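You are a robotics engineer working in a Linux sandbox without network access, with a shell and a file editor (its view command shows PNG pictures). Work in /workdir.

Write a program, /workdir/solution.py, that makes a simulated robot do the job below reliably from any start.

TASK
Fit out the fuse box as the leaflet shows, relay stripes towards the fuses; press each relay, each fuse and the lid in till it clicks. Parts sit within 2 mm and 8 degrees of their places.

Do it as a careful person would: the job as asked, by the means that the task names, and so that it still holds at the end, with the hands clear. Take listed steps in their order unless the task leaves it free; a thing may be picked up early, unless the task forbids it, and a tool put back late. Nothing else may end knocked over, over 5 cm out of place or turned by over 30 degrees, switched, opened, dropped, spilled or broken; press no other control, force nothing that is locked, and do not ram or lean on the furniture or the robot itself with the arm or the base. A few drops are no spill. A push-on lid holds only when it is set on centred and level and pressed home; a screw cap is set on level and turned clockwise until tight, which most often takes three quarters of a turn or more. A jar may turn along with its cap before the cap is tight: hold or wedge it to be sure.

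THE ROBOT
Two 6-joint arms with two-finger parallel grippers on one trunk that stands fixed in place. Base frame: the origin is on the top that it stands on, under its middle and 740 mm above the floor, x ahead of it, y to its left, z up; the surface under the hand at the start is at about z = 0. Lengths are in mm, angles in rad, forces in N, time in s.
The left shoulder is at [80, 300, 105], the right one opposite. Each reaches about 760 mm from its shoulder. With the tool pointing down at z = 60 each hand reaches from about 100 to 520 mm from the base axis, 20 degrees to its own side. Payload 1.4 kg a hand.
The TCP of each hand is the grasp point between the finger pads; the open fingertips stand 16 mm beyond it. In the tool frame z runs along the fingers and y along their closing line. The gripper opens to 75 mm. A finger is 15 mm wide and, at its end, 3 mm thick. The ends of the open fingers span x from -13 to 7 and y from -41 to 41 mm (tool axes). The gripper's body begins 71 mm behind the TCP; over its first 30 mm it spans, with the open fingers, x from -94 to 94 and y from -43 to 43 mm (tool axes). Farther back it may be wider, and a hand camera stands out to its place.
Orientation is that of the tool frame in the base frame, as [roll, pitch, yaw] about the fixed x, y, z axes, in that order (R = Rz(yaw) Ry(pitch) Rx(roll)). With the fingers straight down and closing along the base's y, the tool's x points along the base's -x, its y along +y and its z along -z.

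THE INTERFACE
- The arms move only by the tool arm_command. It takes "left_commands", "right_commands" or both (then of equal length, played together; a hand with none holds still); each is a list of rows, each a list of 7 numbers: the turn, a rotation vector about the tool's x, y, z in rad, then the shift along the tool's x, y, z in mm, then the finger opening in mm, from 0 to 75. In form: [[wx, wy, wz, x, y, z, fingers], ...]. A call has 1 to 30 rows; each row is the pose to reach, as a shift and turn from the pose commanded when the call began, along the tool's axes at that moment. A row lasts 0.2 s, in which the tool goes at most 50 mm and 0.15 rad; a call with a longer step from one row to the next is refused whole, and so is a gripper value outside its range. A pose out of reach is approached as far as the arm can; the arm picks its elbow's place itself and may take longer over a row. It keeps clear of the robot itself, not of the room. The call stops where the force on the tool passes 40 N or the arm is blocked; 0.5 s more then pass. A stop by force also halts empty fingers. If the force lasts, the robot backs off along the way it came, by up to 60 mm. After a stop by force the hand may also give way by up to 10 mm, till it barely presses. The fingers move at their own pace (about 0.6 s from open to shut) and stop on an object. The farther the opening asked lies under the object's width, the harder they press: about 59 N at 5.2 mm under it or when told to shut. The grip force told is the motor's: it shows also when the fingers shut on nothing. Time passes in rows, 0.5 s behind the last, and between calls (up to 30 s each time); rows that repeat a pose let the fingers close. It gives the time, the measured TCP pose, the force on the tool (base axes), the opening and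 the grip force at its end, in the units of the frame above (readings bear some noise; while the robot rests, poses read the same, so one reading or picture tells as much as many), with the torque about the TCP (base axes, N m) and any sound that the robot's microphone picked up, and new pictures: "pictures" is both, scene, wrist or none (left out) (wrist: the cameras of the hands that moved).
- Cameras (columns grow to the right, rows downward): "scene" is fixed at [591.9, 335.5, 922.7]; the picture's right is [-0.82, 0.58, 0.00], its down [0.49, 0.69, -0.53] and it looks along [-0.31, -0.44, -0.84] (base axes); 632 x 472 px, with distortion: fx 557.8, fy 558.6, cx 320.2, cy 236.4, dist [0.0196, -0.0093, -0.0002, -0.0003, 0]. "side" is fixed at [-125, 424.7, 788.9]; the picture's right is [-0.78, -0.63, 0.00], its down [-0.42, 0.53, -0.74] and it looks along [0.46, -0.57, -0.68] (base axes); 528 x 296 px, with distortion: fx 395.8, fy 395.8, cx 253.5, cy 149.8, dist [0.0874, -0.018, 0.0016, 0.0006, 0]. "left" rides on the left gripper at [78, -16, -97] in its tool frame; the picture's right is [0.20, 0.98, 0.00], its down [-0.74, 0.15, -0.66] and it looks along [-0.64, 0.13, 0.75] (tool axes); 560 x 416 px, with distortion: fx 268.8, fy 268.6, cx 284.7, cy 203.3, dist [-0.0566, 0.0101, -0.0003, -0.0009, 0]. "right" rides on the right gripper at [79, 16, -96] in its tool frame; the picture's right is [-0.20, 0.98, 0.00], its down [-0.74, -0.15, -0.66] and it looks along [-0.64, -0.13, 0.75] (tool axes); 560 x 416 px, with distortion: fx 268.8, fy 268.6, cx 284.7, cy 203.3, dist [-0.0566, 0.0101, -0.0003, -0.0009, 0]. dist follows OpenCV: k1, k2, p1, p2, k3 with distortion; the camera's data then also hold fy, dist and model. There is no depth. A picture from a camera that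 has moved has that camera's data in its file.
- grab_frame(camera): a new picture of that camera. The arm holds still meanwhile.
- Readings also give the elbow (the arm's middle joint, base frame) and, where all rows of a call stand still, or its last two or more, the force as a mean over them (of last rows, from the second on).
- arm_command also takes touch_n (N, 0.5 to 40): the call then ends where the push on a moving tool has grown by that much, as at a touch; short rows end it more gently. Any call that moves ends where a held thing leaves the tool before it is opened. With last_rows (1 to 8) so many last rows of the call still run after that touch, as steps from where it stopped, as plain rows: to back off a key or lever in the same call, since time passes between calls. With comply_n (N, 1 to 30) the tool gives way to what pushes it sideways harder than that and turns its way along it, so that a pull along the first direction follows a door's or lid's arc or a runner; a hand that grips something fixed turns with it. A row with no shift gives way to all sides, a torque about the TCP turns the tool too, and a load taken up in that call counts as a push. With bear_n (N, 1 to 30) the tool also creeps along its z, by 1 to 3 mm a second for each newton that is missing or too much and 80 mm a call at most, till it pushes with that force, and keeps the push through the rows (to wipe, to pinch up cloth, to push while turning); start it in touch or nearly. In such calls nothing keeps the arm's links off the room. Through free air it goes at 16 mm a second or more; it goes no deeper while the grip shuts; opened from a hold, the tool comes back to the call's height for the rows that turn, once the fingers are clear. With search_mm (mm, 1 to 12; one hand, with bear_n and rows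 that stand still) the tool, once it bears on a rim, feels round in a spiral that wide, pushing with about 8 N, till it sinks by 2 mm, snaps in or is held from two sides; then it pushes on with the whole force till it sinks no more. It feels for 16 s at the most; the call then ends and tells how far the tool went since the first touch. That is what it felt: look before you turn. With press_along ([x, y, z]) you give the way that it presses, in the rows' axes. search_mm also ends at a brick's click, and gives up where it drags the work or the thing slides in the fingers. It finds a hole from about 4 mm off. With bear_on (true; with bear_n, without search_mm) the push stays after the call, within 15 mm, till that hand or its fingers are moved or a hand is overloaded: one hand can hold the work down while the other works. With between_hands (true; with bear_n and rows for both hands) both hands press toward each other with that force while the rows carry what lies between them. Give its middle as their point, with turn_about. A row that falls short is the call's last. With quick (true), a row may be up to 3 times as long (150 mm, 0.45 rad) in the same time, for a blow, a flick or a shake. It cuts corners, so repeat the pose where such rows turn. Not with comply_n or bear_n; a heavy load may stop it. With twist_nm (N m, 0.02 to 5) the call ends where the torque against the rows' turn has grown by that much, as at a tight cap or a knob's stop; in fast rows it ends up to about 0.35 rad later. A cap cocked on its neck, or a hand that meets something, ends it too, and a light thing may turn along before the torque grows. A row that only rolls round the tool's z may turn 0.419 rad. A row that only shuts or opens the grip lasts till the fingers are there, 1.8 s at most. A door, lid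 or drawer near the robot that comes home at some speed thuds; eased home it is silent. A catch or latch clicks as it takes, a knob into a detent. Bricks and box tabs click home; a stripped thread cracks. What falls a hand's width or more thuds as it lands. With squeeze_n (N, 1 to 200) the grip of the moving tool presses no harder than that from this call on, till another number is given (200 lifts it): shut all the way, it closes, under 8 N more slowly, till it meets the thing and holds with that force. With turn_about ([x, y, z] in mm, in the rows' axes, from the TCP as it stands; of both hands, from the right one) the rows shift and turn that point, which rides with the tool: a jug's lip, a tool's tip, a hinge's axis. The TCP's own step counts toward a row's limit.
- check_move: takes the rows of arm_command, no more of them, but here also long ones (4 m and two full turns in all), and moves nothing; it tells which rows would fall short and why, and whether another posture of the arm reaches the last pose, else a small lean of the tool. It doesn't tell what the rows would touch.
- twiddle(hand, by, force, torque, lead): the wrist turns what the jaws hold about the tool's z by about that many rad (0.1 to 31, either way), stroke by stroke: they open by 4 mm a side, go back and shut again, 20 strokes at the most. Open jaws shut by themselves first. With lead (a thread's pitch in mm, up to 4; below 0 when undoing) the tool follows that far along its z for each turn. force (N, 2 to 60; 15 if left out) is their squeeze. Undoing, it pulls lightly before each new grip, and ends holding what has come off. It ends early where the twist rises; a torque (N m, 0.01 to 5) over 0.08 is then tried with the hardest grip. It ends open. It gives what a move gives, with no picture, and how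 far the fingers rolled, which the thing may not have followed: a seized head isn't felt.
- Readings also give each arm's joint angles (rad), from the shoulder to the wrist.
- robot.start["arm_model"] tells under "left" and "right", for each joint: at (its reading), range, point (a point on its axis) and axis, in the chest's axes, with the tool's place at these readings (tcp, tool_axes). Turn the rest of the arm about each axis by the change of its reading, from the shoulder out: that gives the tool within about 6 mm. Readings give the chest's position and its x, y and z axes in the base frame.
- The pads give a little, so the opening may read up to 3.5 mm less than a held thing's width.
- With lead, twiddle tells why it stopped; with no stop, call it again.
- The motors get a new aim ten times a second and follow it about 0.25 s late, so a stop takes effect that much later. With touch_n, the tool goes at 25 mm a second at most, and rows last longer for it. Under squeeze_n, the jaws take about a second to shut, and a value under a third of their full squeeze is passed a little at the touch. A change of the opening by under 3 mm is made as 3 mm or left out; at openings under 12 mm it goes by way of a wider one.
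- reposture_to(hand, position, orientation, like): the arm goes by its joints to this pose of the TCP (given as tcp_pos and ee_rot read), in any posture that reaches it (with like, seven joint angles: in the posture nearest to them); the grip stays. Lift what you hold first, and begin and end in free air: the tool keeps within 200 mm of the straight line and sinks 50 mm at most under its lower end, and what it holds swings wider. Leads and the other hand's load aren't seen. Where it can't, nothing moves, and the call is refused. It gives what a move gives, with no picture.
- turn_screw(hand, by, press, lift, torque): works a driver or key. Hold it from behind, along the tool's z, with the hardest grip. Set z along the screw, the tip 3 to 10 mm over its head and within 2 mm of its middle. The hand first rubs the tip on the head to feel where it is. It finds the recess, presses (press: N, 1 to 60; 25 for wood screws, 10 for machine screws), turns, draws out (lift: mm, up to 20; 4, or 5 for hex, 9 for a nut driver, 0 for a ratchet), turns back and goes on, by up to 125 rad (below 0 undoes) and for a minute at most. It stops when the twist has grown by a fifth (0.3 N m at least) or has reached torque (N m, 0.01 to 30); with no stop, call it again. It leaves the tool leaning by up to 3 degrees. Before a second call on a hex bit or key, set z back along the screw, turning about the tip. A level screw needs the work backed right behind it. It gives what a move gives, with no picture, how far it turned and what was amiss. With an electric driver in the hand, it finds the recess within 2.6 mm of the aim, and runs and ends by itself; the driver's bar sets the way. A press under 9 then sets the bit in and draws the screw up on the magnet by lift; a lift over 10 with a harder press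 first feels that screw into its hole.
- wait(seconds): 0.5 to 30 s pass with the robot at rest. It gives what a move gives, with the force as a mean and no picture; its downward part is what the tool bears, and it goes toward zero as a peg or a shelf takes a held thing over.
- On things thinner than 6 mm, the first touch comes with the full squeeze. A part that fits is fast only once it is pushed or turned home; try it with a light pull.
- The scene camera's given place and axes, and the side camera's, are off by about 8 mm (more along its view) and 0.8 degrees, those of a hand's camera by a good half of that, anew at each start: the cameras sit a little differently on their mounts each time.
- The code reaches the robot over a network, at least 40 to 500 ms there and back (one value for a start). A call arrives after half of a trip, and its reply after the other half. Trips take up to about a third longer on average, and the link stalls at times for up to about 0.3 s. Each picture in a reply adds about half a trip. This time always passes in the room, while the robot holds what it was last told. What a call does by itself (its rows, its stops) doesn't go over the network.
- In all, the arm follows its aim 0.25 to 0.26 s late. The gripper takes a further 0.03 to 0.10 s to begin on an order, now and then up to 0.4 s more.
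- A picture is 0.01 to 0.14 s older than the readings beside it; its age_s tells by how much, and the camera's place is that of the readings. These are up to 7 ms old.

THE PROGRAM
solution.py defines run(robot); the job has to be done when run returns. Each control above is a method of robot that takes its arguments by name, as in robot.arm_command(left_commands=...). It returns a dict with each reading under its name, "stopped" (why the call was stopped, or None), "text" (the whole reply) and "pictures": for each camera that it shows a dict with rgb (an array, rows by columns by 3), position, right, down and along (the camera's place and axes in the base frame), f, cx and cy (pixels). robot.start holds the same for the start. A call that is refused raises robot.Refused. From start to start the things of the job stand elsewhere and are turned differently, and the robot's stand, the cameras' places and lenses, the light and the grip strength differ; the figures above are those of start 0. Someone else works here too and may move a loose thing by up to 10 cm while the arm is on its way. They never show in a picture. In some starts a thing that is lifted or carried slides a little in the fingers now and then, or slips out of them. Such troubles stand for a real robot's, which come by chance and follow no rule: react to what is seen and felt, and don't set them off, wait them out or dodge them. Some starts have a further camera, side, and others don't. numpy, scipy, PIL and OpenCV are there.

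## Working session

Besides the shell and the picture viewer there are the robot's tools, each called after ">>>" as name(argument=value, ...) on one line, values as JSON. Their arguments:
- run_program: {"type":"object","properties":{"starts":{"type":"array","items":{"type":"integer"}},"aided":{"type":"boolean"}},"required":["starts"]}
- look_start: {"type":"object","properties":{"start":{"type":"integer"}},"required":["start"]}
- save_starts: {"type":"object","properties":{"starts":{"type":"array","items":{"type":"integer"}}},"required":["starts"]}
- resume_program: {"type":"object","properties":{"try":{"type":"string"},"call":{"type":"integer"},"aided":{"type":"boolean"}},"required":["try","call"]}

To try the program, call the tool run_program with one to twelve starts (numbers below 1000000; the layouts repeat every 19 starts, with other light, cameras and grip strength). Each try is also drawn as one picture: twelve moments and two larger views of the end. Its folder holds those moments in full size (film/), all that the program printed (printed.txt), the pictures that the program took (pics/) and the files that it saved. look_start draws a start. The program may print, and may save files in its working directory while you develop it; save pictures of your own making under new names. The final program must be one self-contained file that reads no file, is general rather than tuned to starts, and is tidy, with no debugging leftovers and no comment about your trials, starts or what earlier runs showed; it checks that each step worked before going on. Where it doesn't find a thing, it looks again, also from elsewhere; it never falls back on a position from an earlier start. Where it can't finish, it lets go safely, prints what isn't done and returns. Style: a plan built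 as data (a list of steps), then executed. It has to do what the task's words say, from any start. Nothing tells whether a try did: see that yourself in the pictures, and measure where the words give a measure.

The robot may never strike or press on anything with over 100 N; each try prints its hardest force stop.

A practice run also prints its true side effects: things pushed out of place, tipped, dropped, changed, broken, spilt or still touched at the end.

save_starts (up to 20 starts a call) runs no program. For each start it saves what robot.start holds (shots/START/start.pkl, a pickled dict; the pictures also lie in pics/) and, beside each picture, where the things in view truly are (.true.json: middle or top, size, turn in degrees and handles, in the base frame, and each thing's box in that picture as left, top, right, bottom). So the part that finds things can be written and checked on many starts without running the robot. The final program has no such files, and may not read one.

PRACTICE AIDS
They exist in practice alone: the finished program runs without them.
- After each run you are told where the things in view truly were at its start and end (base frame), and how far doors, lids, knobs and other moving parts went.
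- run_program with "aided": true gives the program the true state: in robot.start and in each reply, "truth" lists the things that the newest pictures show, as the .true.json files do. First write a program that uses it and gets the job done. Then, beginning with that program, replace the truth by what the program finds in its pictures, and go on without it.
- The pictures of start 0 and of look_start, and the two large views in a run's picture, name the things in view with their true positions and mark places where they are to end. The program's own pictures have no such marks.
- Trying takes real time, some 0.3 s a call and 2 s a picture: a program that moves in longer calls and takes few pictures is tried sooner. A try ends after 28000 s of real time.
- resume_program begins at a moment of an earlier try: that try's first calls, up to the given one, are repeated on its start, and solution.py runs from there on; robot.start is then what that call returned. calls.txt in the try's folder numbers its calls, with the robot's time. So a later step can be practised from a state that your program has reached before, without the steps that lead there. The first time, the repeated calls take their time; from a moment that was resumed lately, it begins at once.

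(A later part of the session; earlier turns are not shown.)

```bash
cd /workdir; cat src/g_scene.py src/h_plan.py
```

```text
# ------------------------------------------------------------ finding things

class Thing:
    """A part or the lid. Its frame is in the room while it rests, on the tool while it is held."""

    def __init__(self, colour, T, fit=1.0):
        self.colour, self.kind, self.T, self.fit = colour, KINDS[colour], T, fit

    @property
    def middle(self):
        return spot(self.T, SHAPES[self.kind].middle)

    def blocks(self):
        thick, wide, tall = BODY[self.kind]
        x, y = {"fuse": (1, 12.5), "relay": (10, 10), "lid": (60, 135)}[self.kind]
        return [block(self.T, [-thick / 2, -wide / 2, 0], [thick / 2, wide / 2, tall]),
                block(self.T, [-x, -y, -PINS[self.kind]], [x, y, 0])]

    def balls(self):
        return block_balls(self.blocks(), 12 if self.kind == "lid" else 5)


class Chart:
    """A square of the table seen from above: rows along y, columns along x."""

    def __init__(self, middle, half, step):
        self.corner, self.step = np.array(middle[:2], float) - half + step / 2, step
        self.x, self.y = np.meshgrid(*(c + np.arange(0, 2 * h, step) for c, h in zip(self.corner, np.broadcast_to(half, 2))))

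    def views(self, pictures, heights):
        """For each picture: where the cells at these heights are in it, and how good its view of them is."""
        points = np.stack(np.broadcast_arrays(self.x, self.y, heights), -1).reshape(-1, 3)
        for picture in pictures:
            local = place(inv(picture.pose), points)
            lengths = np.linalg.norm(local, axis=1)
            steep = (picture.pose[2, 3] - points[:, 2]) / lengths
            at = picture.project(local).reshape(*self.x.shape, 2).astype(np.float32)
            worth = (steep * 300 / lengths) ** 4 * (steep > 0.55) * (local[:, 2] > 0.55 * lengths) * (lengths < 560)
            if worth.any():
                yield picture, at, (worth.reshape(self.x.shape) * sample(picture.free, at)).astype(np.float32)

    def merge(self, pictures, heights, measure):
        """The mean over all views of a measure that is taken of each picture's tones on the chart."""
        total, weight = 0 * np.atleast_3d(measure(np.zeros(self.x.shape + (3,), np.float32))), np.full(self.x.shape + (1,), 1e-3, np.float32)
        for picture, at, worth in self.views(pictures, heights):
            total = total + np.atleast_3d(measure(sample(picture.tones, at))) * worth[..., None]
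            weight += worth[..., None]
        return total / weight

    def match(self, image, shapes, yaws):
        """For each yaw, the best place for a pattern of rectangles as a score and a frame, the best first."""
        reach = max(math.hypot(abs(x) + a, abs(y) + b) for x, y, a, b, _ in shapes)
        size = 2 * math.ceil(reach / self.step) + 1
        pattern = drawing([size * self.step / 2] * 2, self.step, shapes)
        pattern /= pattern[pattern > 0].sum()
        found = []
        for yaw in yaws:
            turned = cv2.warpAffine(pattern, cv2.getRotationMatrix2D((size // 2, size // 2), -math.degrees(yaw), 1), (size, size))
            _, score, _, cell = cv2.minMaxLoc(cv2.filter2D(image, -1, turned, borderType=cv2.BORDER_CONSTANT))
            found.append((score, planar(*self.corner + np.array(cell) * self.step, yaw)))
        return sorted(found, key=lambda each: -each[0])


TABLE = (340, -70), np.array([370, 590])  # the middle and half size of what the arms can reach
ALL_ROUND = rad(np.arange(0, 360, 4))


def find_box(picture, usable):
    """Seeks the box all over a picture whose own place may be known only roughly; gives what track_print does."""
    chart = Chart(picture.at_height([picture.centre - [0, 60]], BOX_HEIGHT)[0], 330, 2.5)

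    def lines(tones):
        light, plain = tones[..., 2], blur(likeness(tones, "metal"), 2)
        return np.clip(blur(light, 0.8) - blur(light, 2), -0.05, 0.1) * plain * ramp(blur(light, 5), 0.3, -0.2)

    image = chart.merge([picture], BOX_HEIGHT, lines)[..., 0]
    shapes = [(x, y, a + (value > 0), b + (value > 0), value) for x, y, a, b, value in print_shapes()]
    for _, ground in chart.match(image, shapes, ALL_ROUND)[:4]:
        guess = shift(z=BOX_HEIGHT) @ ground
        box, count, weight = seek_print(picture, guess, np.ones(len(PRINT_POINTS), bool), 48)
        if box[2, 2] > 0.97 and count > max(0.6 * usable(box).sum(), 60):
            slipped = max(track_print(picture, box @ shift(x), usable(box @ shift(x)))[1] for x in (-62, 62))
            if count > 1.08 * slipped:
                return box, count, weight
    return None, 0, None


def find_holder(pictures):
    """The frame under the middle of the board that holds parts, or None."""
    def holes(tones):
        dark = cv2.morphologyEx(tones[..., 2], cv2.MORPH_BLACKHAT, np.ones((27, 27)))
        return ramp(dark, 0.1, 0.6) * ramp(blur(tones[..., 1], 12), 0.1, 0.25)

    slots = SLOTS["fuse"] + SLOTS["relay"]
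    shapes = [(0, 0, 110, 85, -0.05)] + [(x, y, a + 4, b + 4, -0.3) for x, y, a, b in slots] + [(*slot, 1) for slot in slots]
    chart = Chart(*TABLE, 2)
    _, T = chart.match(chart.merge(pictures, HOLDER[2], holes)[..., 0], shapes, ALL_ROUND)[0]
    chart = Chart(T[:2, 3], 165, 1)
    score, T = chart.match(chart.merge(pictures, HOLDER[2], holes)[..., 0], shapes, yaw_of(T) + rad(np.arange(-3, 3.1, 0.5)))[0]
    return T if score > 0.25 else None


def find_leaflet(pictures):
    """The frame in the middle of the leaflet's foot, x pointing behind it, or None."""
    chart = Chart(*TABLE, 3)
    image = chart.merge(pictures, 0, lambda tones: likeness(tones, "metal") * ramp(tones[..., 2], -0.6, -0.1))[..., 0]
    score, T = chart.match(image, [(6, 0, 24, 240, -1), (15, 0, 15, 210, 1)], rad(np.arange(-30, 31, 1.5)))[0]
    return T if score > 0.55 else None


def find_lid(pictures, floor):
    """The lid, where it waits on the table, or None."""
    def bar(tones):
        dark = cv2.morphologyEx(tones[..., 2], cv2.MORPH_BLACKHAT, np.ones((13, 13)))
        return ramp(dark, 0.1, 0.5) * blur(likeness(tones, "metal"), 10)

    chart = Chart(*TABLE, 2.5)
    image = chart.merge(pictures, LID_TOP + 10, bar)[..., 0] * cv2.erode(np.float32(floor(chart.x, chart.y) == 0), np.ones((25, 25)))
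    score, T = chart.match(image, [(0, 0, 22, 55, -0.35), (0, 0, 7, 40, 1)], ALL_ROUND[:45])[0]
    return Thing("black", shift(z=LID_TOP) @ T) if score > 0.2 else None


def find_parts(pictures, chart, floor, colours):
    """What may be parts of these colours; floor(x, y) is the height that they rest at, NaN where none can."""
    heights = floor(chart.x, chart.y)
    radii = np.hypot(*np.meshgrid(*[np.arange(-16, 17) * chart.step] * 2))
    disc, ring = (radii < 10).astype(np.float32), ((radii > 25) & (radii < 32)).astype(np.float32)
    for kind, lift in (("fuse", np.where(heights == HOLDER[2], 18, 7)), ("relay", 23)):
        own = [colour for colour in colours if KINDS[colour] == kind]
        if not own:
            continue
        images = chart.merge(pictures, np.nan_to_num(heights) + lift, lambda tones: np.dstack([likeness(tones, c) for c in own]))
        for colour, image in zip(own, np.moveaxis(images, -1, 0)):
            blobs = cv2.filter2D(image, -1, disc / disc.sum() - ring / ring.sum()) * np.isfinite(heights)
            for _ in range(6):
                cell = np.unravel_index(blobs.argmax(), blobs.shape)
                if blobs[cell] < 0.15:
                    break
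                near = np.array([chart.x[cell], chart.y[cell], heights[cell]])
                blobs[np.hypot(chart.x - near[0], chart.y - near[1]) < 20] = 0
                poses = ("flat", "sunk") if near[2] == HOLDER[2] else ("flat", "upright") if kind == "relay" else ("flat",)
                fits = [locate(picture, kind, colour, near, poses) for picture in best_views(pictures, near + [0, 0, 10])[:2]]
                if fits:
                    yield Thing(colour, max(fits, key=lambda each: each[1])[0], np.mean([share for _, share in fits]))


def best_views(pictures, point):
    """The pictures that show a point and its surroundings, the nearest and steepest first."""
    around = point + np.array([[0, 0, 0], [16, 0, 0], [-16, 0, 0], [0, 16, 0], [0, -16, 0]])
    ways = [(picture.pose[:3, 3] - point, picture) for picture in pictures if picture.sees(around).all()]
    return [picture for way, picture in sorted(ways, key=lambda each: -each[0][2] ** 2 / np.linalg.norm(each[0]) ** 3)]


# ------------------------------------------------------------ choosing grips

Grip = collections.namedtuple("Grip", "arm frame width opening ready score")  # the tool's frame on the thing


def pinch(point, yaw, tilt, roll=0.0):
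    """Tool frames with the pads at a point. A negative tilt lowers the camera."""
    return shift(*point) @ turn(2, yaw) @ turn(0, roll) @ DOWN @ turn(1, tilt) @ shift(*-PAD)


def lowest(frames, balls):
    return (place(frames, balls[:, :3])[..., 2] - balls[:, 3]).min(-1)


def table_grips(part):
    """Ways to take a resting part: tool frames, the width between the pads, and which allow a handover."""
    T, (thick, wide, tall), pins = part.T, BODY[part.kind], PINS[part.kind]
    if abs(T[2, 2]) > 0.7:
        tilts = [-50, -45, -40, 25, 30, 35]
        holds = [(1, [0, 0, tall / 2], wide)] + [(0, [0, 0, tall / 2], thick)] * (part.kind == "relay")
    else:
        tilts = [-45, -35, -25, -12, 0, 12, 22, 32]
        holds = [(1, [0, 0, 6], wide)] + [(2, [0, y, (tall - pins) / 2], tall + pins) for y in ((-8, 8) if part.kind == "fuse" else (0,))]
    for axis, point, width in holds:
        yaw, tilt, roll = grid(math.atan2(-T[0, axis], T[1, axis]) + np.array([0, math.pi]), rad(tilts), rad([-5, 0, 5]))
        frames = pinch(spot(T, point), yaw, tilt, roll)
        if abs(T[2, 2]) > 0.7:
            yield frames, width, np.zeros(len(frames), bool), abs(roll)
            continue
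        headward = frames[:, :3, 0] @ T[:3, 2] > 0
        ready = (axis == 1) & np.where(headward, tilt > rad(-15), tilt < rad(-20))
        for height in ([0.5] if part.kind == "fuse" else [6, 12]):
            drop = lowest(frames, hand_balls(width)[:2 * len(FINGER_BALLS)]) - (T[2, 3] - thick / 2 + height)
            yield shift(z=-drop) @ frames, width, ready, abs(roll) + 0.15 * abs(tilt) + 0.1 * (axis == 2) + 0.005 * height


def choose_grips(rig, part, arms):
    """The grips on a resting part that are in reach and clear of other things, the surest first."""
    blocks, found = rig.blocks((part,)), []
    for frames, width, ready, awkward in table_grips(part):
        for arm in arms:
            reach = np.minimum(arm.slack(frames), arm.slack(shift(z=50) @ frames))
            own = np.flatnonzero(reach > 0.04)
            if not len(own):
                continue
            room = rig.room_at(arm, (part,), alone=True, fingers=False)(arm.joints(frames[own]))
            for play in (7, 4.5, 2.5):
                fingers = hand_balls(width + 2 * play)[:2 * len(FINGER_BALLS)]
                clear = np.minimum(distance(place(frames[own], fingers[:, :3]), fingers[:, 3], blocks), room / 2)
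                scores = np.minimum(clear, play) + 8 * np.minimum(reach[own] - 0.3, 0) - 10 * awkward[own]
                found += [Grip(arm, inv(part.T) @ frames[k], width, width + 2 * play, ready[k] and arm is rig.left, score)
                          for k, score, free in zip(own, scores, clear) if free > 1.2]
    return sorted(found, key=lambda grip: -grip.score)


def choose_bed(rig, arm):
    """The tool frame at which an arm can let go of its part, so that it lies free and handy for the left hand."""
    part = arm.load
    x, y = grid(np.arange(110, 480, 22.0), np.arange(-260, 380, 22.0))
    beds = np.c_[x, y, 0 * x + 4][:, None]
    free = np.minimum(distance(beds, 0, rig.blocks()), 75)
    handy = free - 0.06 * np.hypot(x - 260, y - 80) - 0.03 * np.hypot(x - arm.tool[0, 3], y - arm.tool[1, 3])
    index, yaw, raised, rolled = grid(np.argsort(-handy)[:40], rad(np.arange(0, 360, 30)), rad([0, 10, 20, 30, 45, 60]),
                                      rad([0, 180] if part.kind == "fuse" else [0, 90, 180, 270]))
    grounds = planar(x[index], y[index], yaw)
    frames = grounds @ turn(1, raised) @ rests(part.kind)["flat"] @ turn(2, rolled) @ inv(part.T)
    again = np.max([rig.left.slack(grounds @ pinch([5, 0, 5], turned, rad(tilt))) for turned, tilt in ((0, 0), (math.pi, -25))], 0)
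    good = frames[:, 2, 2] < -0.6
    frames, scores = frames[good], (handy[index] / 15 - 5 * raised + 8 * np.minimum(again, 0.4))[good]
    balls = np.vstack([hand_balls(arm.opening + 16)[:2 * len(FINGER_BALLS)], part.balls()])
    frames = shift(z=1 - lowest(frames, balls)) @ frames
    reach = np.minimum(arm.slack(frames), arm.slack(shift(z=50) @ frames))
    scores += np.where(reach > 0.08, 8 * np.minimum(reach, 0.3), -99) + 3 * np.minimum(lowest(frames, HAND_BALLS) / 20, 1)
    order = np.argsort(-scores)[:400]
    order = order[reach[order] > 0.08]
    if len(order):
        room = rig.room_at(arm, alone=True, fingers=False)(arm.joints(frames[order]))
        clear = np.minimum(room, distance(place(frames[order], balls[:, :3]), balls[:, 3], rig.blocks()))
        best = np.argmax(np.where(clear > 6, scores[order] + np.minimum(clear, 25) / 5, -999))
        if clear[best] > 6:
            return frames[order[best]]
    raise Trouble("no free place to lay a part on")


def head_grip(arm, kind, socket, closing):
    """The tool's frame on a part, closing along the part's x (0) or y (1), that best reaches its socket."""
    yaw, tilt = grid(rad(np.array([90, 270]) - 90 * closing), rad([-30, -25, -20, -15, -10, 0, 10]))
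    grips = pinch([0, 0, BODY[kind][2] - 9], yaw, tilt)
    reach = np.min([arm.slack(shift(z=z) @ socket @ grips) for z in (-8, 50)], 0)
    if reach.max() < 0.02:
        raise Trouble("the socket is out of reach")
    return grips[np.argmax(np.where(reach > 0.02, np.minimum(reach, 0.3) - 0.5 * abs(tilt + rad(20)), -9))]


def choose_meeting(rig, grips):
    """Where a part is best held for passing it on, with these tool frames on it: low, over bare table."""
    random = np.random.default_rng(rig.routes)
    frames = shift(*random.uniform([120, -150, 90], [420, 250, 260], (20000, 3)).T)
    frames[:, :3, :3] = Rotation.from_quat(random.normal(size=(len(frames), 4))).as_matrix()
    rooms, blocks = [rig.room_at(arm, alone=True) for arm in rig.arms], rig.blocks()
    for _ in range(5):
        tools = [(arm, room, frames @ grip @ shift(z=-back)) for arm, room, grip in zip(rig.arms, rooms, grips) for back in (0, 55)]
        scores = np.min([arm.slack(T) for arm, _, T in tools], 0)
        keep = np.argsort(-(np.minimum(scores, 0.35) - frames[:, 2, 3] / 2500))[:120]
        frames, scores = frames[keep], scores[keep]
        for arm, room, T in tools:
            scores = np.minimum(scores, np.nan_to_num(room(arm.joints(T[keep])) / 100, nan=-9))
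        bare = distance(frames[:, None, :3, 3] * [1, 1, 0], 0, blocks)
        order = np.argsort(-(np.minimum(scores, 0.35) - frames[:, 2, 3] / 1500 + np.minimum(bare, 50) / 800))[:15]
        best, score = frames[order[0]], scores[order[0]]
        nudges = shift(*random.normal(0, 15, (3, 15 * 40)))
        nudges[:, :3, :3] = Rotation.from_rotvec(random.normal(0, 0.1, (len(nudges), 3))).as_matrix()
        frames = np.vstack([best[None], np.repeat(frames[order], 40, 0) @ nudges])
    return best, score


def lid_grip(rig, lid):
    """The right hand's grip on the lid's handle, and the seat, of two, that it reaches best with it."""
    arm = rig.right
    yaw, tilt, way = grid(rad([90, 270]), rad(np.arange(-30, 31, 5)), rad([0, 180]))
    grips = pinch([0, 0, 0], yaw, tilt)
    grips = shift(z=2.5 - lowest(grips, hand_balls(0)[:len(FINGER_BALLS)])) @ grips
    seats = SOCKETS["lid"][0] @ turn(2, way)
    reach = np.min([arm.slack(shift(z=z) @ T @ grips) for T in (lid.T, rig.box @ seats) for z in (-8, 65)], 0)
    best = np.argmax(np.minimum(reach, 0.3) - 0.3 * abs(tilt + rad(10)))
    return Grip(arm, grips[best], BODY["lid"][0], 36, reach[best] > 0.03, 9), seats[best]
```

```bash
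cd /workdir; cat src/i_bench.py
```

```text
# ------------------------------------------------------- knowing the table

PARK = np.array([-0.5, -0.25, 1.25, 1.35, 1.57, 0])
LOOKS = {"right": [(310, -110), (330, -430), (490, -150), (120, -90)],
         "left": [(330, 110), (120, 110), (280, 350), (510, 300), (510, 90)]}
ROOM = np.eye(4)
FIXED = [block(ROOM, [-250, -25, 0], [25, 25, 900]), block(ROOM, [-48, -48, 0], [48, 48, 70]),  # the mast
         block(ROOM, [24, -401, 0], [96, -199, 5]), block(ROOM, [24, 199, 0], [96, 401, 5]),  # the arms' plates
         block(ROOM, [-200, 410, 0], [110, 900, 200])]  # beside the left arm, out of its sight
UNSEEN = [block(ROOM, [170, -800, 0], [800, 800, 72]), block(ROOM, [0, -200, 0], [800, 200, 52])]


def within(T, x, y, low, high):
    """Which places lie in a rectangle that is given in the frame T."""
    local = place(inv(T), np.stack([x, y, 0 * x], -1))[..., :2]
    return ((local > low) & (local < high)).all(-1)


class Bench(Rig):
    """The robot and what it knows of the things on its table."""

    def __init__(self, robot):
        super().__init__(robot)
        self.boxes, self.views = [], []  # the places that the box has had, and all views of its print
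        self.holder = self.leaflet = self.lid = None
        self.parts = []  # the loose ones
        self.seated = []  # with their frames on the box
        self.surveyed = False

    @property
    def box(self):
        return self.boxes[-1]

    def blocks(self, without=()):
        edge = 520 if self.holder is None else max(self.holder[1, 3] + 340, 450)
        blocks = FIXED + [block(ROOM, [-200, edge, 0], [900, 1200, 160]), block(ROOM, [300, edge + 80, 0], [900, 1200, 300])]
        if not self.surveyed and "unknown" not in without:
            blocks += UNSEEN
        if self.leaflet is None:
            blocks.append(block(shift(465) @ turn(1, rad(20)), [0, -900, -50], [300, 900, 900]))
        else:
            blocks.append(block(self.leaflet @ turn(1, rad(20)), [-3, -216, -70], [200, 216, 286]))
        if self.holder is not None:
            blocks.append(block(self.holder, [-HOLDER[0], -HOLDER[1], 0], HOLDER))
        if self.boxes and "box" not in without:
            blocks += [block(self.box, [-x, -y, -BOX_HEIGHT], [x, y, z]) for x, y, z in ((135, 60, 0), (150, 68, -43))]
            blocks += [block(self.box, [-150, -15, -BOX_HEIGHT], [0, 15, -8])]
            blocks += [(self.box @ T, half) for part in self.seated for T, half in part.blocks()[:1 + (part.kind == "lid")]]
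        return blocks + [b for thing in self.parts + [self.lid] if thing is not None and thing not in without for b in thing.blocks()]

    def floor(self, x, y):
        """The height at which a loose part would rest; NaN where none is to be looked for."""
        heights = np.zeros_like(x)
        if self.holder is not None:
            heights[within(self.holder, x, y, -np.array(HOLDER[:2]), HOLDER[:2])] = HOLDER[2]
        heights[within(self.box, x, y, [-158, -68], [150, 68])] = np.nan
        heights[within(self.box, x, y, [-130, -55], [130, 55])] = BOX_HEIGHT
        for part in self.seated:
            half = SHAPES[part.kind].half[:2] + 7
            heights[within(self.box @ part.T, x, y, -half, half)] = np.nan
        if self.leaflet is not None:
            heights[within(self.leaflet, x, y, [-8, -218], [400, 218])] = np.nan
        if self.lid is not None:
            heights[within(self.lid.T, x, y, [-66, -141], [66, 141])] = np.nan
        heights[(x < 104) & (abs(y) > 192) | (np.hypot(x, y) < 66)] = np.nan
        return heights

    def park(self, arm):
        if abs(arm.q - PARK).max() > 0.08:
            self.travel(arm, arm.links(PARK)[-1], 25)

    def usable(self, picture, box):
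        """Which points of the print neither the robot nor a part hides."""
        bodies = [(box @ T, half) for part in self.seated for T, half in part.blocks()[:1]]
        bodies += [(arm.tool @ T, half) for arm in self.arms if arm.load is not None
                   for T, half in arm.load.blocks()[:1 + (arm.load.kind != "lid")]]
        corners = np.stack(grid(*[[-1, 1]] * 3), -1)
        solids = [solid(place(inv(picture.pose) @ T, corners * (half + 0.6))) for T, half in bodies]
        return picture.sees(PRINT_POINTS, box) & ~shaded(place(inv(picture.pose) @ box, PRINT_POINTS), solids)

    def view_box(self, arm, picture, play):
        """Learns from a picture where the box is and how the arm errs; tells whether it showed the print."""
        count = 0
        if self.boxes:
            box, count, sharpness = seek_print(picture, self.box, self.usable(picture, self.box), play)
        if not count or count < max(0.6 * self.usable(picture, box).sum(), 60):
            box, count, sharpness = find_box(picture, functools.partial(self.usable, picture))
        if not count:
            return False
        if not self.boxes or np.linalg.norm(place(box, PRINT_POINTS) - place(self.box, PRINT_POINTS), axis=1).max() > play:
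            self.boxes.append(planar(*box[:2, 3], yaw_of(box), BOX_HEIGHT))
        self.views.append(dict(arm=arm.name, q=arm.q, lag=arm.lag, seen=inv(picture.pose) @ box,
                               place=len(self.boxes) - 1, weight=view_weight(arm.tool, box, sharpness)))
        self.boxes = calibrate(self.arms, self.boxes, self.views)
        return True

    def find_box(self, arm):
        """Looks for the box where it was, then all over the table."""
        places = [self.box[:2, 3]] * 2 if self.boxes else []
        postures = []
        for x, y in places + LOOKS["right"] + LOOKS["left"][:2] + [(230, -230), (400, -20)]:
            try:
                self.face(arm, (x, y, 30), (260, 300), 35, postures[:1] if len(places) and len(postures) == 1 else ())
            except Trouble:
                continue
            postures.append(arm.q)
            if self.view_box(arm, self.picture(arm), 8 if self.surveyed else 64):
                return
        raise Trouble("the box is not to be seen")

    def calibrate(self, arm):
        """Views the print of the box from postures that differ as much as they can; gives the pictures."""
        if not self.boxes:
            self.find_box(arm)
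        pictures, good = [], 0
        while good < 7:
            if len(pictures) == 12:
                raise Trouble("too few views of the box")
            self.face(arm, self.box[:3, 3], (200, 260), 45 if good < 2 else 35, [picture.q for picture in pictures])
            pictures.append(self.picture(arm))
            good += self.view_box(arm, pictures[-1], 64 if good < 3 else 24)
        return pictures

    def look_around(self, arm, again):
        """Pictures of the arm's side of the table; `again`, they are taken from other places."""
        pictures = []
        for x, y in LOOKS[arm.name] + np.random.default_rng(self.routes).uniform(-50, 50, (1, 2)) * again:
            try:
                self.face(arm, (x, y, 0), (300, 340), 35)
            except Trouble:
                continue
            pictures.append(self.picture(arm))
        return pictures

    def survey(self):
        """Calibrates both arms on the box and finds all things."""
        self.boxes, self.views, pictures = [], [], []
        for arm in self.arms:
            self.fit_camera(arm)
        for arm in (self.right, self.left):
            self.park(self.other(arm))
            pictures += self.calibrate(arm) + self.look_around(arm, False)
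        for picture in pictures:
            picture.pose = picture.arm.links(picture.q)[-1] @ picture.arm.mount
        arms = {arm.name: arm for arm in self.arms}
        misses = [gap(arms[view["arm"]].links(view["q"])[-1] @ arms[view["arm"]].mount @ view["seen"], self.boxes[view["place"]])[0]
                  for view in self.views]
        if np.sort(misses)[-2] > 4:
            raise Trouble("the views of the box disagree")
        self.take_stock(pictures)

    def fit_camera(self, arm):
        """Finds how the camera sits on the hand."""
        self.grip(arm, OPEN)
        fits = [fit_mount([self.picture(arm)], MOUNTS[arm.name], OPEN)]
        for x, y in LOOKS[arm.name]:
            if fits[-1][1] > 0.55:
                break
            self.park(self.other(arm))
            self.face(arm, (x, y, 0), (300, 340), 35)
            fits.append(fit_mount([self.picture(arm)], MOUNTS[arm.name], OPEN))
        arm.mount = max(fits, key=lambda fit: fit[1])[0]

    def look_again(self):
        """Finds all things anew, from other places than before."""
        self.surveyed, pictures = False, []
        for arm in (self.right, self.left):
            self.park(self.other(arm))
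            pictures += self.look_around(arm, True)
            if arm is self.right:
                self.surveyed = True
                self.find_box(arm)
                self.surveyed = False
        self.take_stock(pictures)

    def take_stock(self, pictures):
        """Finds the things in pictures of the whole table."""
        self.leaflet, self.holder, self.lid, self.parts = find_leaflet(pictures), find_holder(pictures), None, []
        if not any(part.kind == "lid" for part in self.seated):
            self.lid = find_lid(pictures, self.floor)
        wanted = self.wanted()
        for part in self.loose_parts(pictures, Chart(*TABLE, 2)):
            if wanted[part.colour] > 0 or part.fit > 0.55:
                wanted[part.colour] -= 1
                self.parts.append(part)
        self.surveyed = True

    def wanted(self):
        """How many parts of each colour aren't in the box yet."""
        return collections.Counter(FUSES + RELAYS) - collections.Counter(part.colour for part in self.seated)

    def loose_parts(self, pictures, chart):
        """The parts that the pictures show on a chart, the surest first."""
        kept = []
        for part in sorted(find_parts(pictures, chart, self.floor, list(self.wanted())), key=lambda each: -each.fit):
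            if part.T[2, 2] > 0.7 and abs(part.T[2, 3] - HOLDER[2]) < 5:
                slots = place(self.holder, [(x, y, HOLDER[2]) for x, y, _, _ in SLOTS[part.kind]])
                if np.linalg.norm(slots - part.T[:3, 3], axis=1).min() > 8:
                    continue
            if part.fit > 0.3 and all(np.linalg.norm(part.middle - other.middle) > 20 for other in kept):
                kept.append(part)
        return kept

    def inspect(self, part):
        """Looks closely at a part and its neighbours; gives the part as it is found, or None."""
        postures = []
        for arm in (self.left, self.left, self.right):
            try:
                self.park(self.other(arm))
                self.face(arm, part.middle, (170, 200, 240), 20, postures if arm is self.left else ())
            except Trouble:
                continue
            postures.append(arm.q)
            found = [new for new in self.loose_parts([self.picture(arm)], Chart(part.middle, 140, 2)) if new.fit > 0.45]
            self.parts = found + [old for old in self.parts if all(np.linalg.norm(new.middle - old.middle) > 20 for new in found)]
            alike = [new for new in found if new.colour == part.colour]
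            same = [new for new in alike if np.linalg.norm(new.middle - part.middle) < 20]
            if same:
                return same[0]
            if alike and len(postures) > 1:
                break
        self.parts = [old for old in self.parts if old is not part]
        return None

    def pick_out(self, colour):
        """A loose part of this colour that has just been seen from close by."""
        def ease(part):
            return max([grip.score + 3 * grip.ready for grip in choose_grips(self, part, self.arms)], default=-9) + 10 * min(part.fit, 0.6)

        for search in range(3):
            for _ in range(4):
                own = [part for part in self.parts if part.colour == colour]
                part = self.inspect(max(own, key=ease)) if own else None
                if part is not None:
                    return part
            if search < 2:
                self.look_again()
        raise Trouble(f"no {colour} {KINDS[colour]} is to be seen")
```

```bash
cd /workdir; cat src/j_job.py; cat dev/tape.py; cat dev/truth.py; cat dev/collect.py | head -30; cat dev/dat.py
```

```text
# ---------------------------------------------------------------- the work

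PRESS = 25.0  # N, to click a thing home


def between_pads(thing, T):
    """The frame T of a thing on the tool, as the closing pads square and centre it."""
    axis = abs(T[1, :3]).argmax()
    lean = np.cross(T[:3, axis] * np.sign(T[1, axis]), [0, 1, 0])
    middle = spot(T, SHAPES[thing.kind].middle)
    T = shift(*middle) @ frame([*lean, 0, 0, 0]) @ shift(*-middle) @ T
    return shift(y=-spot(T, [0, 0, (BODY[thing.kind][2] - PINS[thing.kind]) / 2 * (axis == 2)])[1]) @ T


class Job(Bench):
    """The steps of the plan and the moves that they are made of."""

    def holds(self, arm):
        """Whether the fingers are shut on something."""
        return arm.jaws == 0 and arm.opening > 4

    def shut(self, arm, thing, T, width):
        """Shuts the fingers on a thing whose frame in the room is T."""
        self.grip(arm, 0)
        if not -3.5 < arm.opening - width < 2:
            missed = arm.opening
            self.grip(arm, min(width + 12, OPEN))
            raise Trouble(f"the fingers shut to {missed:.0f} mm on the {thing.colour} {thing.kind}")
        arm.load = Thing(thing.colour, between_pads(thing, inv(arm.tool) @ T))

    def check_load(self, arm, picture=None):
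        """Makes sure that the hand still holds its thing, and sees where it sits between the fingers."""
        if not self.holds(arm):
            raise Trouble(f"the {arm.load.colour} {arm.load.kind} has left the fingers")
        picture = picture or self.picture(arm)
        for play in (3, 9):
            T, share = locate_held(picture, arm.load, arm.tool, play)
            if share > 0.55:
                break
        if share > 0.35:
            arm.load.T = T
        return share

    def follow(self, arm, thing):
        """Looks again at a thing that the hand hovers over."""
        picture = self.picture(arm)
        x, y, yaw = grid(*[np.arange(-7.5, 7.6, 1.25)] * 2, rad(np.arange(-6, 7, 3)))
        frames = planar(thing.middle[0] + x, thing.middle[1] + y, yaw) @ shift(*-thing.middle[:2]) @ thing.T
        scores = outline_scores(picture, thing.kind, thing.colour, frames) - 0.004 * np.hypot(x, y)
        T, share = fit_resting(picture, thing.kind, thing.colour, frames[scores.argmax()])
        if share < 0.4:
            raise Trouble(f"the {thing.colour} {thing.kind} is no longer where it was")
        thing.T = T

    def pick(self, thing, grip):
        """Takes a resting thing and lifts it."""
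        arm = grip.arm
        self.park(self.other(arm))
        self.grip(arm, grip.opening)
        self.travel(arm, shift(z=48) @ thing.T @ grip.frame)
        self.follow(arm, thing)
        tips = lowest(thing.T @ grip.frame, hand_balls(grip.opening))
        top = thing.middle[2] + (abs(thing.T[2, :3]) * SHAPES[thing.kind].half).sum()
        over = shift(z=max(top + 6, 26) - tips)
        self.line(arm, over @ thing.T @ grip.frame)
        if grip.score < 4:
            self.follow(arm, thing)
            self.line(arm, over @ thing.T @ grip.frame)
        goal = thing.T @ grip.frame
        trim = self.settle(arm, over @ goal, 0.8) * [1, 1, 0]
        stop = self.line(arm, shift(*trim) @ shift(z=-2) @ goal, 7)
        if stop or arm.tool[2, 3] > goal[2, 3] + 4.5:
            raise Trouble(f"the fingers met something above the {thing.colour} {thing.kind}")
        self.shut(arm, thing, thing.T, grip.width)
        self.parts = [part for part in self.parts if part is not thing]
        self.lid = None if thing is self.lid else self.lid
        self.rise(arm, 55)
        self.check_load(arm)

    def lay_down(self, arm):
        """Lays the part that the hand holds on a free place of the table."""
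        self.park(self.other(arm))
        bed = choose_bed(self, arm)
        self.travel(arm, shift(z=45) @ bed)
        self.line(arm, bed, 9)
        part, T = arm.load, arm.tool @ arm.load.T
        self.grip(arm, min(arm.opening + 16, OPEN))
        arm.load = None
        middle = spot(T, SHAPES[part.kind].middle)
        self.rise(arm, 50)
        self.parts.append(Thing(part.colour, planar(*middle[:2], math.atan2(-T[1, 2], -T[0, 2])) @ rests(part.kind)["flat"]))

    def fetch(self, colour):
        """Gets a part into the left hand, held so that the right hand can take it by its head."""
        for moves in range(5):
            part = self.pick_out(colour)
            grips = choose_grips(self, part, self.arms)
            ready = [grip for grip in grips if grip.ready]
            if ready and ready[0].score > min(2, grips[0].score - 2):
                return self.pick(part, ready[0])
            if not grips:
                part, grips = self.in_the_way(part)
            self.pick(part, grips[0])
            self.lay_down(grips[0].arm)
        raise Trouble(f"the {colour} {KINDS[colour]} doesn't come to lie handily")

    def in_the_way(self, part):
        """A neighbour that keeps the fingers from a part, and the grips on it."""
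        for other in sorted(self.parts, key=lambda each: np.linalg.norm(each.middle - part.middle))[1:3]:
            if np.linalg.norm(other.middle - part.middle) < 70:
                other = self.inspect(other)
                grips = choose_grips(self, other, self.arms) if other else []
                if grips:
                    return other, grips
        raise Trouble(f"the fingers can't get at the {part.colour} {part.kind}")

    def offer(self, socket):
        """Brings the hands together; gives the right one's grip and the part's frame as that hand sees it."""
        left, right = self.arms
        part = left.load
        for _ in range(4):
            closing = int(abs(part.T[1, 0]) > 0.7)
            grip = head_grip(right, part.kind, self.box @ socket, closing)
            self.grip(right, BODY[part.kind][closing] + 15)
            holds = [part.T] + [part.T @ turn(2, math.pi)] * (part.kind == "fuse")
            meetings = [(*choose_meeting(self, (inv(T), grip)), T) for T in holds]
            meeting, ease, part.T = max(meetings, key=lambda each: min(each[1], 0.3) - each[0][2, 3] / 1500)
            if ease < 0.12:
                raise Trouble("no place for the hands to meet")
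            self.travel(left, meeting @ inv(part.T))
            self.check_load(left)
            self.travel(right, left.tool @ part.T @ grip @ shift(z=-55))
            self.line(right, left.tool @ part.T @ grip @ shift(z=-32))
            picture = self.picture(right)
            T, share = locate_offered(picture, part, left.tool @ part.T)
            stripes = stripe_scores(picture, T) if part.kind == "relay" else np.array([1])
            if share > 0.35 and stripes[0] > 0.2:
                return grip, T
            self.line(right, right.tool @ shift(z=-25))
            if share < 0.35 or stripes.max() < 0.2:
                raise Trouble(f"the head of the {part.colour} {part.kind} is not where it should be")
            part.T = part.T @ turn(2, stripes.argmax() * math.pi / 2)
            self.park(right)
        raise Trouble("the relay's stripe can't be made out")

    def hand_over(self, socket):
        """Passes the part from the left hand to the right one."""
        left, right = self.arms
        part, width = left.load, left.opening
        grip, T = self.offer(socket)
        stop = self.line(right, T @ grip, 8)
        self.settle(right, T @ grip, 1.5, 1)
        if stop or gap(right.tool, T @ grip)[0] > 4 or not self.holds(left):
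            raise Trouble("the right hand didn't get round the part")
        self.shut(right, part, T, BODY[part.kind][abs(grip[:3, 1]).argmax()])
        left.load = None
        self.grip(left, width + 14)
        self.line(left, left.tool @ shift(z=-50))
        self.park(left)
        self.check_load(right)

    def sight(self, arm, socket):
        """The socket's frame as the hand's own camera sees it now, or None if the box isn't there."""
        picture = self.picture(arm)
        self.check_load(arm, picture)
        usable = self.usable(picture, self.box)
        box, count, _ = track_print(picture, self.box, usable, (5, 3, 1.5), np.r_[rad([0.4] * 3), [2] * 3])
        return box @ socket if count > max(30, 0.45 * usable.sum()) else None

    def hover(self, arm, socket):
        """Brings the thing over its socket; gives the socket's frame as seen from there."""
        for _ in range(3):
            high = self.box @ socket @ shift(z=STROKE[arm.load.kind] + 44)
            self.travel(arm, high @ inv(arm.load.T))
            seen = self.sight(arm, socket)
            if seen is not None:
                return seen
            self.find_box(arm)
        raise Trouble("the socket can't be made out")

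    def insert(self, socket):
        """Feels the right hand's thing into its socket and presses it till it clicks."""
        arm, thing = self.right, self.right.load
        seat = self.hover(arm, socket)

        def aim(x, y, z):
            return seat @ shift(x, y, STROKE[thing.kind] + z) @ inv(thing.T)

        def place_now():
            return (inv(seat) @ arm.tool @ thing.T)[:3, 3] - [0, 0, STROKE[thing.kind]]

        for attempt in range(4):
            self.line(arm, aim(0, 0, 7))
            seat = self.sight(arm, socket)
            if seat is None:
                raise Trouble("the box is no longer where it was")
            self.line(arm, aim(0, 0, 4))
            trim = seat[:3, :3].T @ self.settle(arm, aim(0, 0, 4), 0.6, 2)
            self.line(arm, aim(*trim[:2], -6), 4)
            top = place_now()[2]
            for path in SWEEPS:
                if place_now()[2] < min(top, 0) - 1.3:
                    break
                frames = np.array([aim(x + trim[0], y + trim[1], min(top, 0) - 3.5) for x, y in path])
                self.send(arm, arm.joints(frames))
                self.line(arm, aim(*trim[:2], -6), 4)
            if not self.holds(arm):
                raise Trouble(f"the {thing.colour} {thing.kind} has left the fingers")
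            if self.press(arm):
                return
            self.rise(arm, 20)
        raise Trouble(f"the {thing.colour} {thing.kind} doesn't go in")

    def press(self, arm):
        """Presses straight down; tells whether that gave a click."""
        down = (-arm.reading[2, :3]).tolist()
        for _ in range(2):
            before = arm.tool[2, 3]
            self.send(arm, np.array([self.aimed(arm)] * 8), bear_n=PRESS, press_along=down)
            if "snap" in str(self.reply.get("heard")):
                return True
            if arm.tool[2, 3] > before - 2:
                break
        return False

    def let_go(self, arm, socket):
        """Leaves the hand's thing in its socket."""
        self.line(arm, shift(z=5) @ arm.tool)
        self.grip(arm, arm.opening + 10)
        self.seated.append(Thing(arm.load.colour, socket))
        arm.load = None
        self.rise(arm, 45)

    def fit(self, colour, number):
        """Puts a relay or a fuse into the socket with this number."""
        socket = SOCKETS[KINDS[colour]][number - 1]
        if any(part.T is socket for part in self.seated):
            return
        self.fetch(colour)
        self.hand_over(socket)
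        self.insert(socket)
        self.let_go(self.right, socket)

    def close(self):
        """Presses the lid onto the box."""
        arm = self.right
        self.park(self.left)
        self.grip(arm, OPEN)
        self.find_box(arm)
        if self.lid is None:
            self.look_again()
        if self.lid is None:
            raise Trouble("the lid is not to be seen")
        self.face(arm, self.lid.middle, (190, 220), 20)
        T, share = locate(self.picture(arm), "lid", "black", self.lid.T[:3, 3], ["sunk"], 12)
        if share < 0.4:
            self.lid = None
            raise Trouble("the lid is no longer where it was")
        self.lid.T = T
        grip, socket = lid_grip(self, self.lid)
        self.pick(self.lid, grip)
        self.insert(socket)
        self.let_go(arm, socket)

    def withdraw(self):
        """Takes the hands out of the way."""
        for arm in self.arms:
            self.park(arm)

    def recover(self):
        """After trouble: gets the hands free and empty."""
        for arm in self.arms:
            if not self.holds(arm):
                arm.load = None
        for arm in (self.right, self.left):
            if self.room_at(arm)(arm.q) < 15:
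                near = self.room_at(arm, alone=True)(arm.q) > 15
                if near:
                    self.line(arm, arm.tool @ shift(z=-45))
                else:
                    self.rise(arm, 45)
        for arm in self.arms:
            if arm.load is not None and arm.load.kind != "lid":
                self.lay_down(arm)


def sweep(xs, reach):
    """Offsets that go to and fro along y at each of these x."""
    return [(x, y * (-1) ** k) for k, x in enumerate(xs) for y in np.linspace(-reach, reach, 6)]


SWEEPS = [sweep([0, 0.8, -0.8], 2.2), sweep([-1.6, 0, 1.6], 3), sweep([2.4, 0.8, -0.8, -2.4], 3.5)]

PLAN = ([("find the things", Job.survey, ())]
        + [(f"relay {k}, {colour}", Job.fit, (colour, k)) for k, colour in enumerate(RELAYS, 1)]
        + [(f"fuse {k}, {colour}", Job.fit, (colour, k)) for k, colour in enumerate(FUSES, 1)]
        + [("lid", Job.close, ()), ("hands clear", Job.withdraw, ())])


def attempt(job, name, step, arguments):
    """Does a step, trying again after trouble; tells whether it got done."""
    for tries in range(6):
        try:
            if tries:
                job.recover()
            step(job, *arguments)
            return True
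        except Trouble as trouble:
            print(f"{name}: {trouble}")
    return False


def run(robot):
    job = Job(robot)
    for done, (name, step, arguments) in enumerate(PLAN):
        if not attempt(job, name, step, arguments):
            attempt(job, "letting go", Job.withdraw, ())
            print("Not done:", "; ".join(name for name, _, _ in PLAN[done:-1]))
            return
    print("All relays, all fuses and the lid have clicked home.")
"""Records every call and reply (dev only)."""
import pickle, numpy as np, cv2, time
class Tape:
    def __init__(s,robot):
        s.robot=robot; s.start=robot.start; s.Refused=robot.Refused; s.n=0; s.f=open('tape.pkl','wb'); s.truth=robot.start.get('truth')
        pickle.dump((0,'start',{},robot.start),s.f)
    def __getattr__(s,name):
        def call(**kw):
            s.n+=1
            r=getattr(s.robot,name)(**kw); pickle.dump((s.n,name,kw,r),s.f); s.f.flush(); s.last=r
            if r.get('truth'): s.truth=r['truth']
            return r
        return call
def load(run):
    import glob
    f=open(glob.glob(f'/workdir/runs/{run}*/tape.pkl')[0],'rb'); out=[]
    while True:
        try: out.append(pickle.load(f))
        except EOFError: return out
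import json,glob
def truth(s):
    T={}
    for f in glob.glob(f'/workdir/shots/{s%19}/pics/*.true.json'):
        for t in json.load(open(f))['things']: T[(t['name'],tuple(t['centre']))]=t
    return list(T.values())
def thing(s,n): return next((t for t in truth(s) if t['name']==n),None)
"""Collects survey, calibration and close-up pictures, steering by the truth (dev only)."""
from exp import *
PARK={'left':[-0.5,-0.25,1.25,1.35,1.57,0],'right':[-0.5,-0.25,1.25,1.35,1.57,0]}
SPOTS={'right':[(330,-430),(490,-120),(310,-110),(120,-90)],'left':[(210,430),(380,330),(530,330),(510,90),(330,110),(120,110)]}
class C(X):
    known=False
    def blocks(s,without=()):
        B=[block(np.eye(4),[-250,-25,0],[25,25,900]),block(np.eye(4),[-45,-45,0],[45,45,70]),block(shift(465)@turn(1,rad(20)),[0,-900,-50],[300,900,900])]
        if not s.known: return B+([] if 'unknown' in without else [block(np.eye(4),[170,-800,0],[800,800,72]),block(np.eye(4),[0,-200,0],[800,200,52])])
        B[2]=block(shift(465)@turn(1,rad(20)),[0,-450,-50],[300,170,282])
        return B+super().blocks()[3:]
def collect(robot,s):
    x=C(robot,s); L,R=x.arms; pics=[]
    park=lambda a:x.travel(a,a.links(np.array(PARK[a.name]))[-1])
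    def snap(a,tag): p=x.picture(a); p.tag=tag; pics.append(p); return p
    park(L)
    for a in (R,L):
        for xy in SPOTS[a.name]:
            try: x.face(a,(*xy,0),[300,340],35); snap(a,'survey')
            except Trouble as e: print(a.name,xy,e)
        done=[]
        F,st=x.viewpoints(a,x.boxes[-1][:3,3],[200,260],35); Q=a.joints(F)
        for k in range(7):
            sc=np.min([np.linalg.norm((Q-d)*[1.5,1.5,1.5,1,1.3,.5],axis=1) for d in done],0) if done else st
            i=sc.argmax(); done.append(Q[i]); x.travel(a,a.links(Q[i])[-1],30); p=snap(a,'box')
            B,n,H=seek_print(p,x.boxes[-1],p.sees(PRINT_POINTS,x.boxes[-1]),48 if k<2 else 16); d=deg6(inv(x.boxes[-1])@B)
            if n>80:
                x.views.append(dict(arm=a.name,q=a.q,lag=a.lag,seen=inv(p.pose)@B,place=0,weight=view_weight(a.tool,B,H))); x.boxes=calibrate(x.arms,x.boxes,x.views)
            if n<150 or k==6: print(a.name,k,len(F),n,d)
        if a is R: park(a)
from collect import *
def data(s): return pickle.load(open(f'/workdir/v/data{s}.pkl','rb'))
def sheet(ims,cols,name='a',scale=1):
    h=max(i.shape[0] for i in ims); w=max(i.shape[1] for i in ims)
    ims=[np.pad(np.clip(i if i.ndim==3 else np.dstack([i]*3),0,255).astype(np.uint8),((0,h-i.shape[0]),(0,w-i.shape[1]),(0,0))) for i in ims]
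    while len(ims)%cols: ims.append(ims[0]*0)
    im=np.vstack([np.hstack(ims[i:i+cols]) for i in range(0,len(ims),cols)])
    cv2.imwrite(f'/workdir/v/{name}.png',cv2.resize(im[...,::-1],None,fx=scale,fy=scale,interpolation=cv2.INTER_AREA if scale<1 else cv2.INTER_CUBIC))
RGB=dict(red=(220,0,0),yellow=(200,190,0),green=(0,160,0),blue=(0,60,220),orange=(255,130,0),grey=(60,60,60),white=(255,0,255),teal=(0,170,170),wood=(170,120,70))
class Plot:
    def __init__(s,x0,x1,y0,y1,step=.5,n=500):
        s.r=x0,x1,y0,y1; s.n=n; s.im=np.full((n,n,3),255,np.uint8)
        for v in np.arange(-10,10,step):
            a,b=s.px(v,v); c=(120,)*3 if abs(v)<1e-6 else (225,)*3; cv2.line(s.im,(a,0),(a,n),c); cv2.line(s.im,(0,b),(n,b),c)
            cv2.putText(s.im,'%g'%round(v,2),(a,n-3),0,.35,(0,0,0)); cv2.putText(s.im,'%g'%round(v,2),(0,b),0,.35,(0,0,0))
    def px(s,x,y): return int((x-s.r[0])/(s.r[1]-s.r[0])*s.n),int((s.r[3]-y)/(s.r[3]-s.r[2])*s.n)
    def dot(s,x,y,c): cv2.circle(s.im,s.px(x,y),2,RGB[c],-1)
def upgrade(s):
    x,P=data(s)
    for a in x.arms: a.casts=[]; a.opening=75; a.set_errors(np.zeros(len(ERROR_SPREAD)))
    b=x.boxes[-1]; x.boxes=[planar(*b[:2,3],yaw_of(b),50)]
    for p in P: a,q=p.taken; p.raw=a.links(q)[-1]@a.mount
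    x.boxes=calibrate(x.arms,calibrate(x.arms,x.boxes,x.views),x.views)
    for p in P: a,q=p.taken; p.pose=a.links(q)[-1]@a.mount
    for p in P:
        a,q=p.taken; a.q=q; o=x.other(a); o.q=np.array(PARK[o.name]); p.__dict__.pop('free',None); p.cast=np.zeros(2); p.arm,p.q=a,q
        p.solids=[solid(place(inv(p.pose),c)) for c in arm_corners(a,True)+arm_corners(o,False)]
        a.casts.append(p.wood[:2]-WOOD); p.cast=np.median(a.casts,0)
    return x,P
def draw(p,kind,T,size=90,z=1.5,col=(255,255,255)):
    c=p.pixels([[0,0,8]],T)[0]; im=cv2.resize(cv2.getRectSubPix(p.rgb,(size,size),tuple(map(float,c))),None,fx=z,fy=z,interpolation=cv2.INTER_CUBIC)
    f=lambda u:tuple(((u-c+size/2)*z-.5).round().astype(int)); at,n,sh=SHAPES[kind].outline(p,T)
    for u in at[(sh>0)]: cv2.circle(im,f(u),0,col,-1)
    cv2.circle(im,f(p.pixels([[0,0,-8]],T)[0]),2,(255,0,255),-1); return im
```

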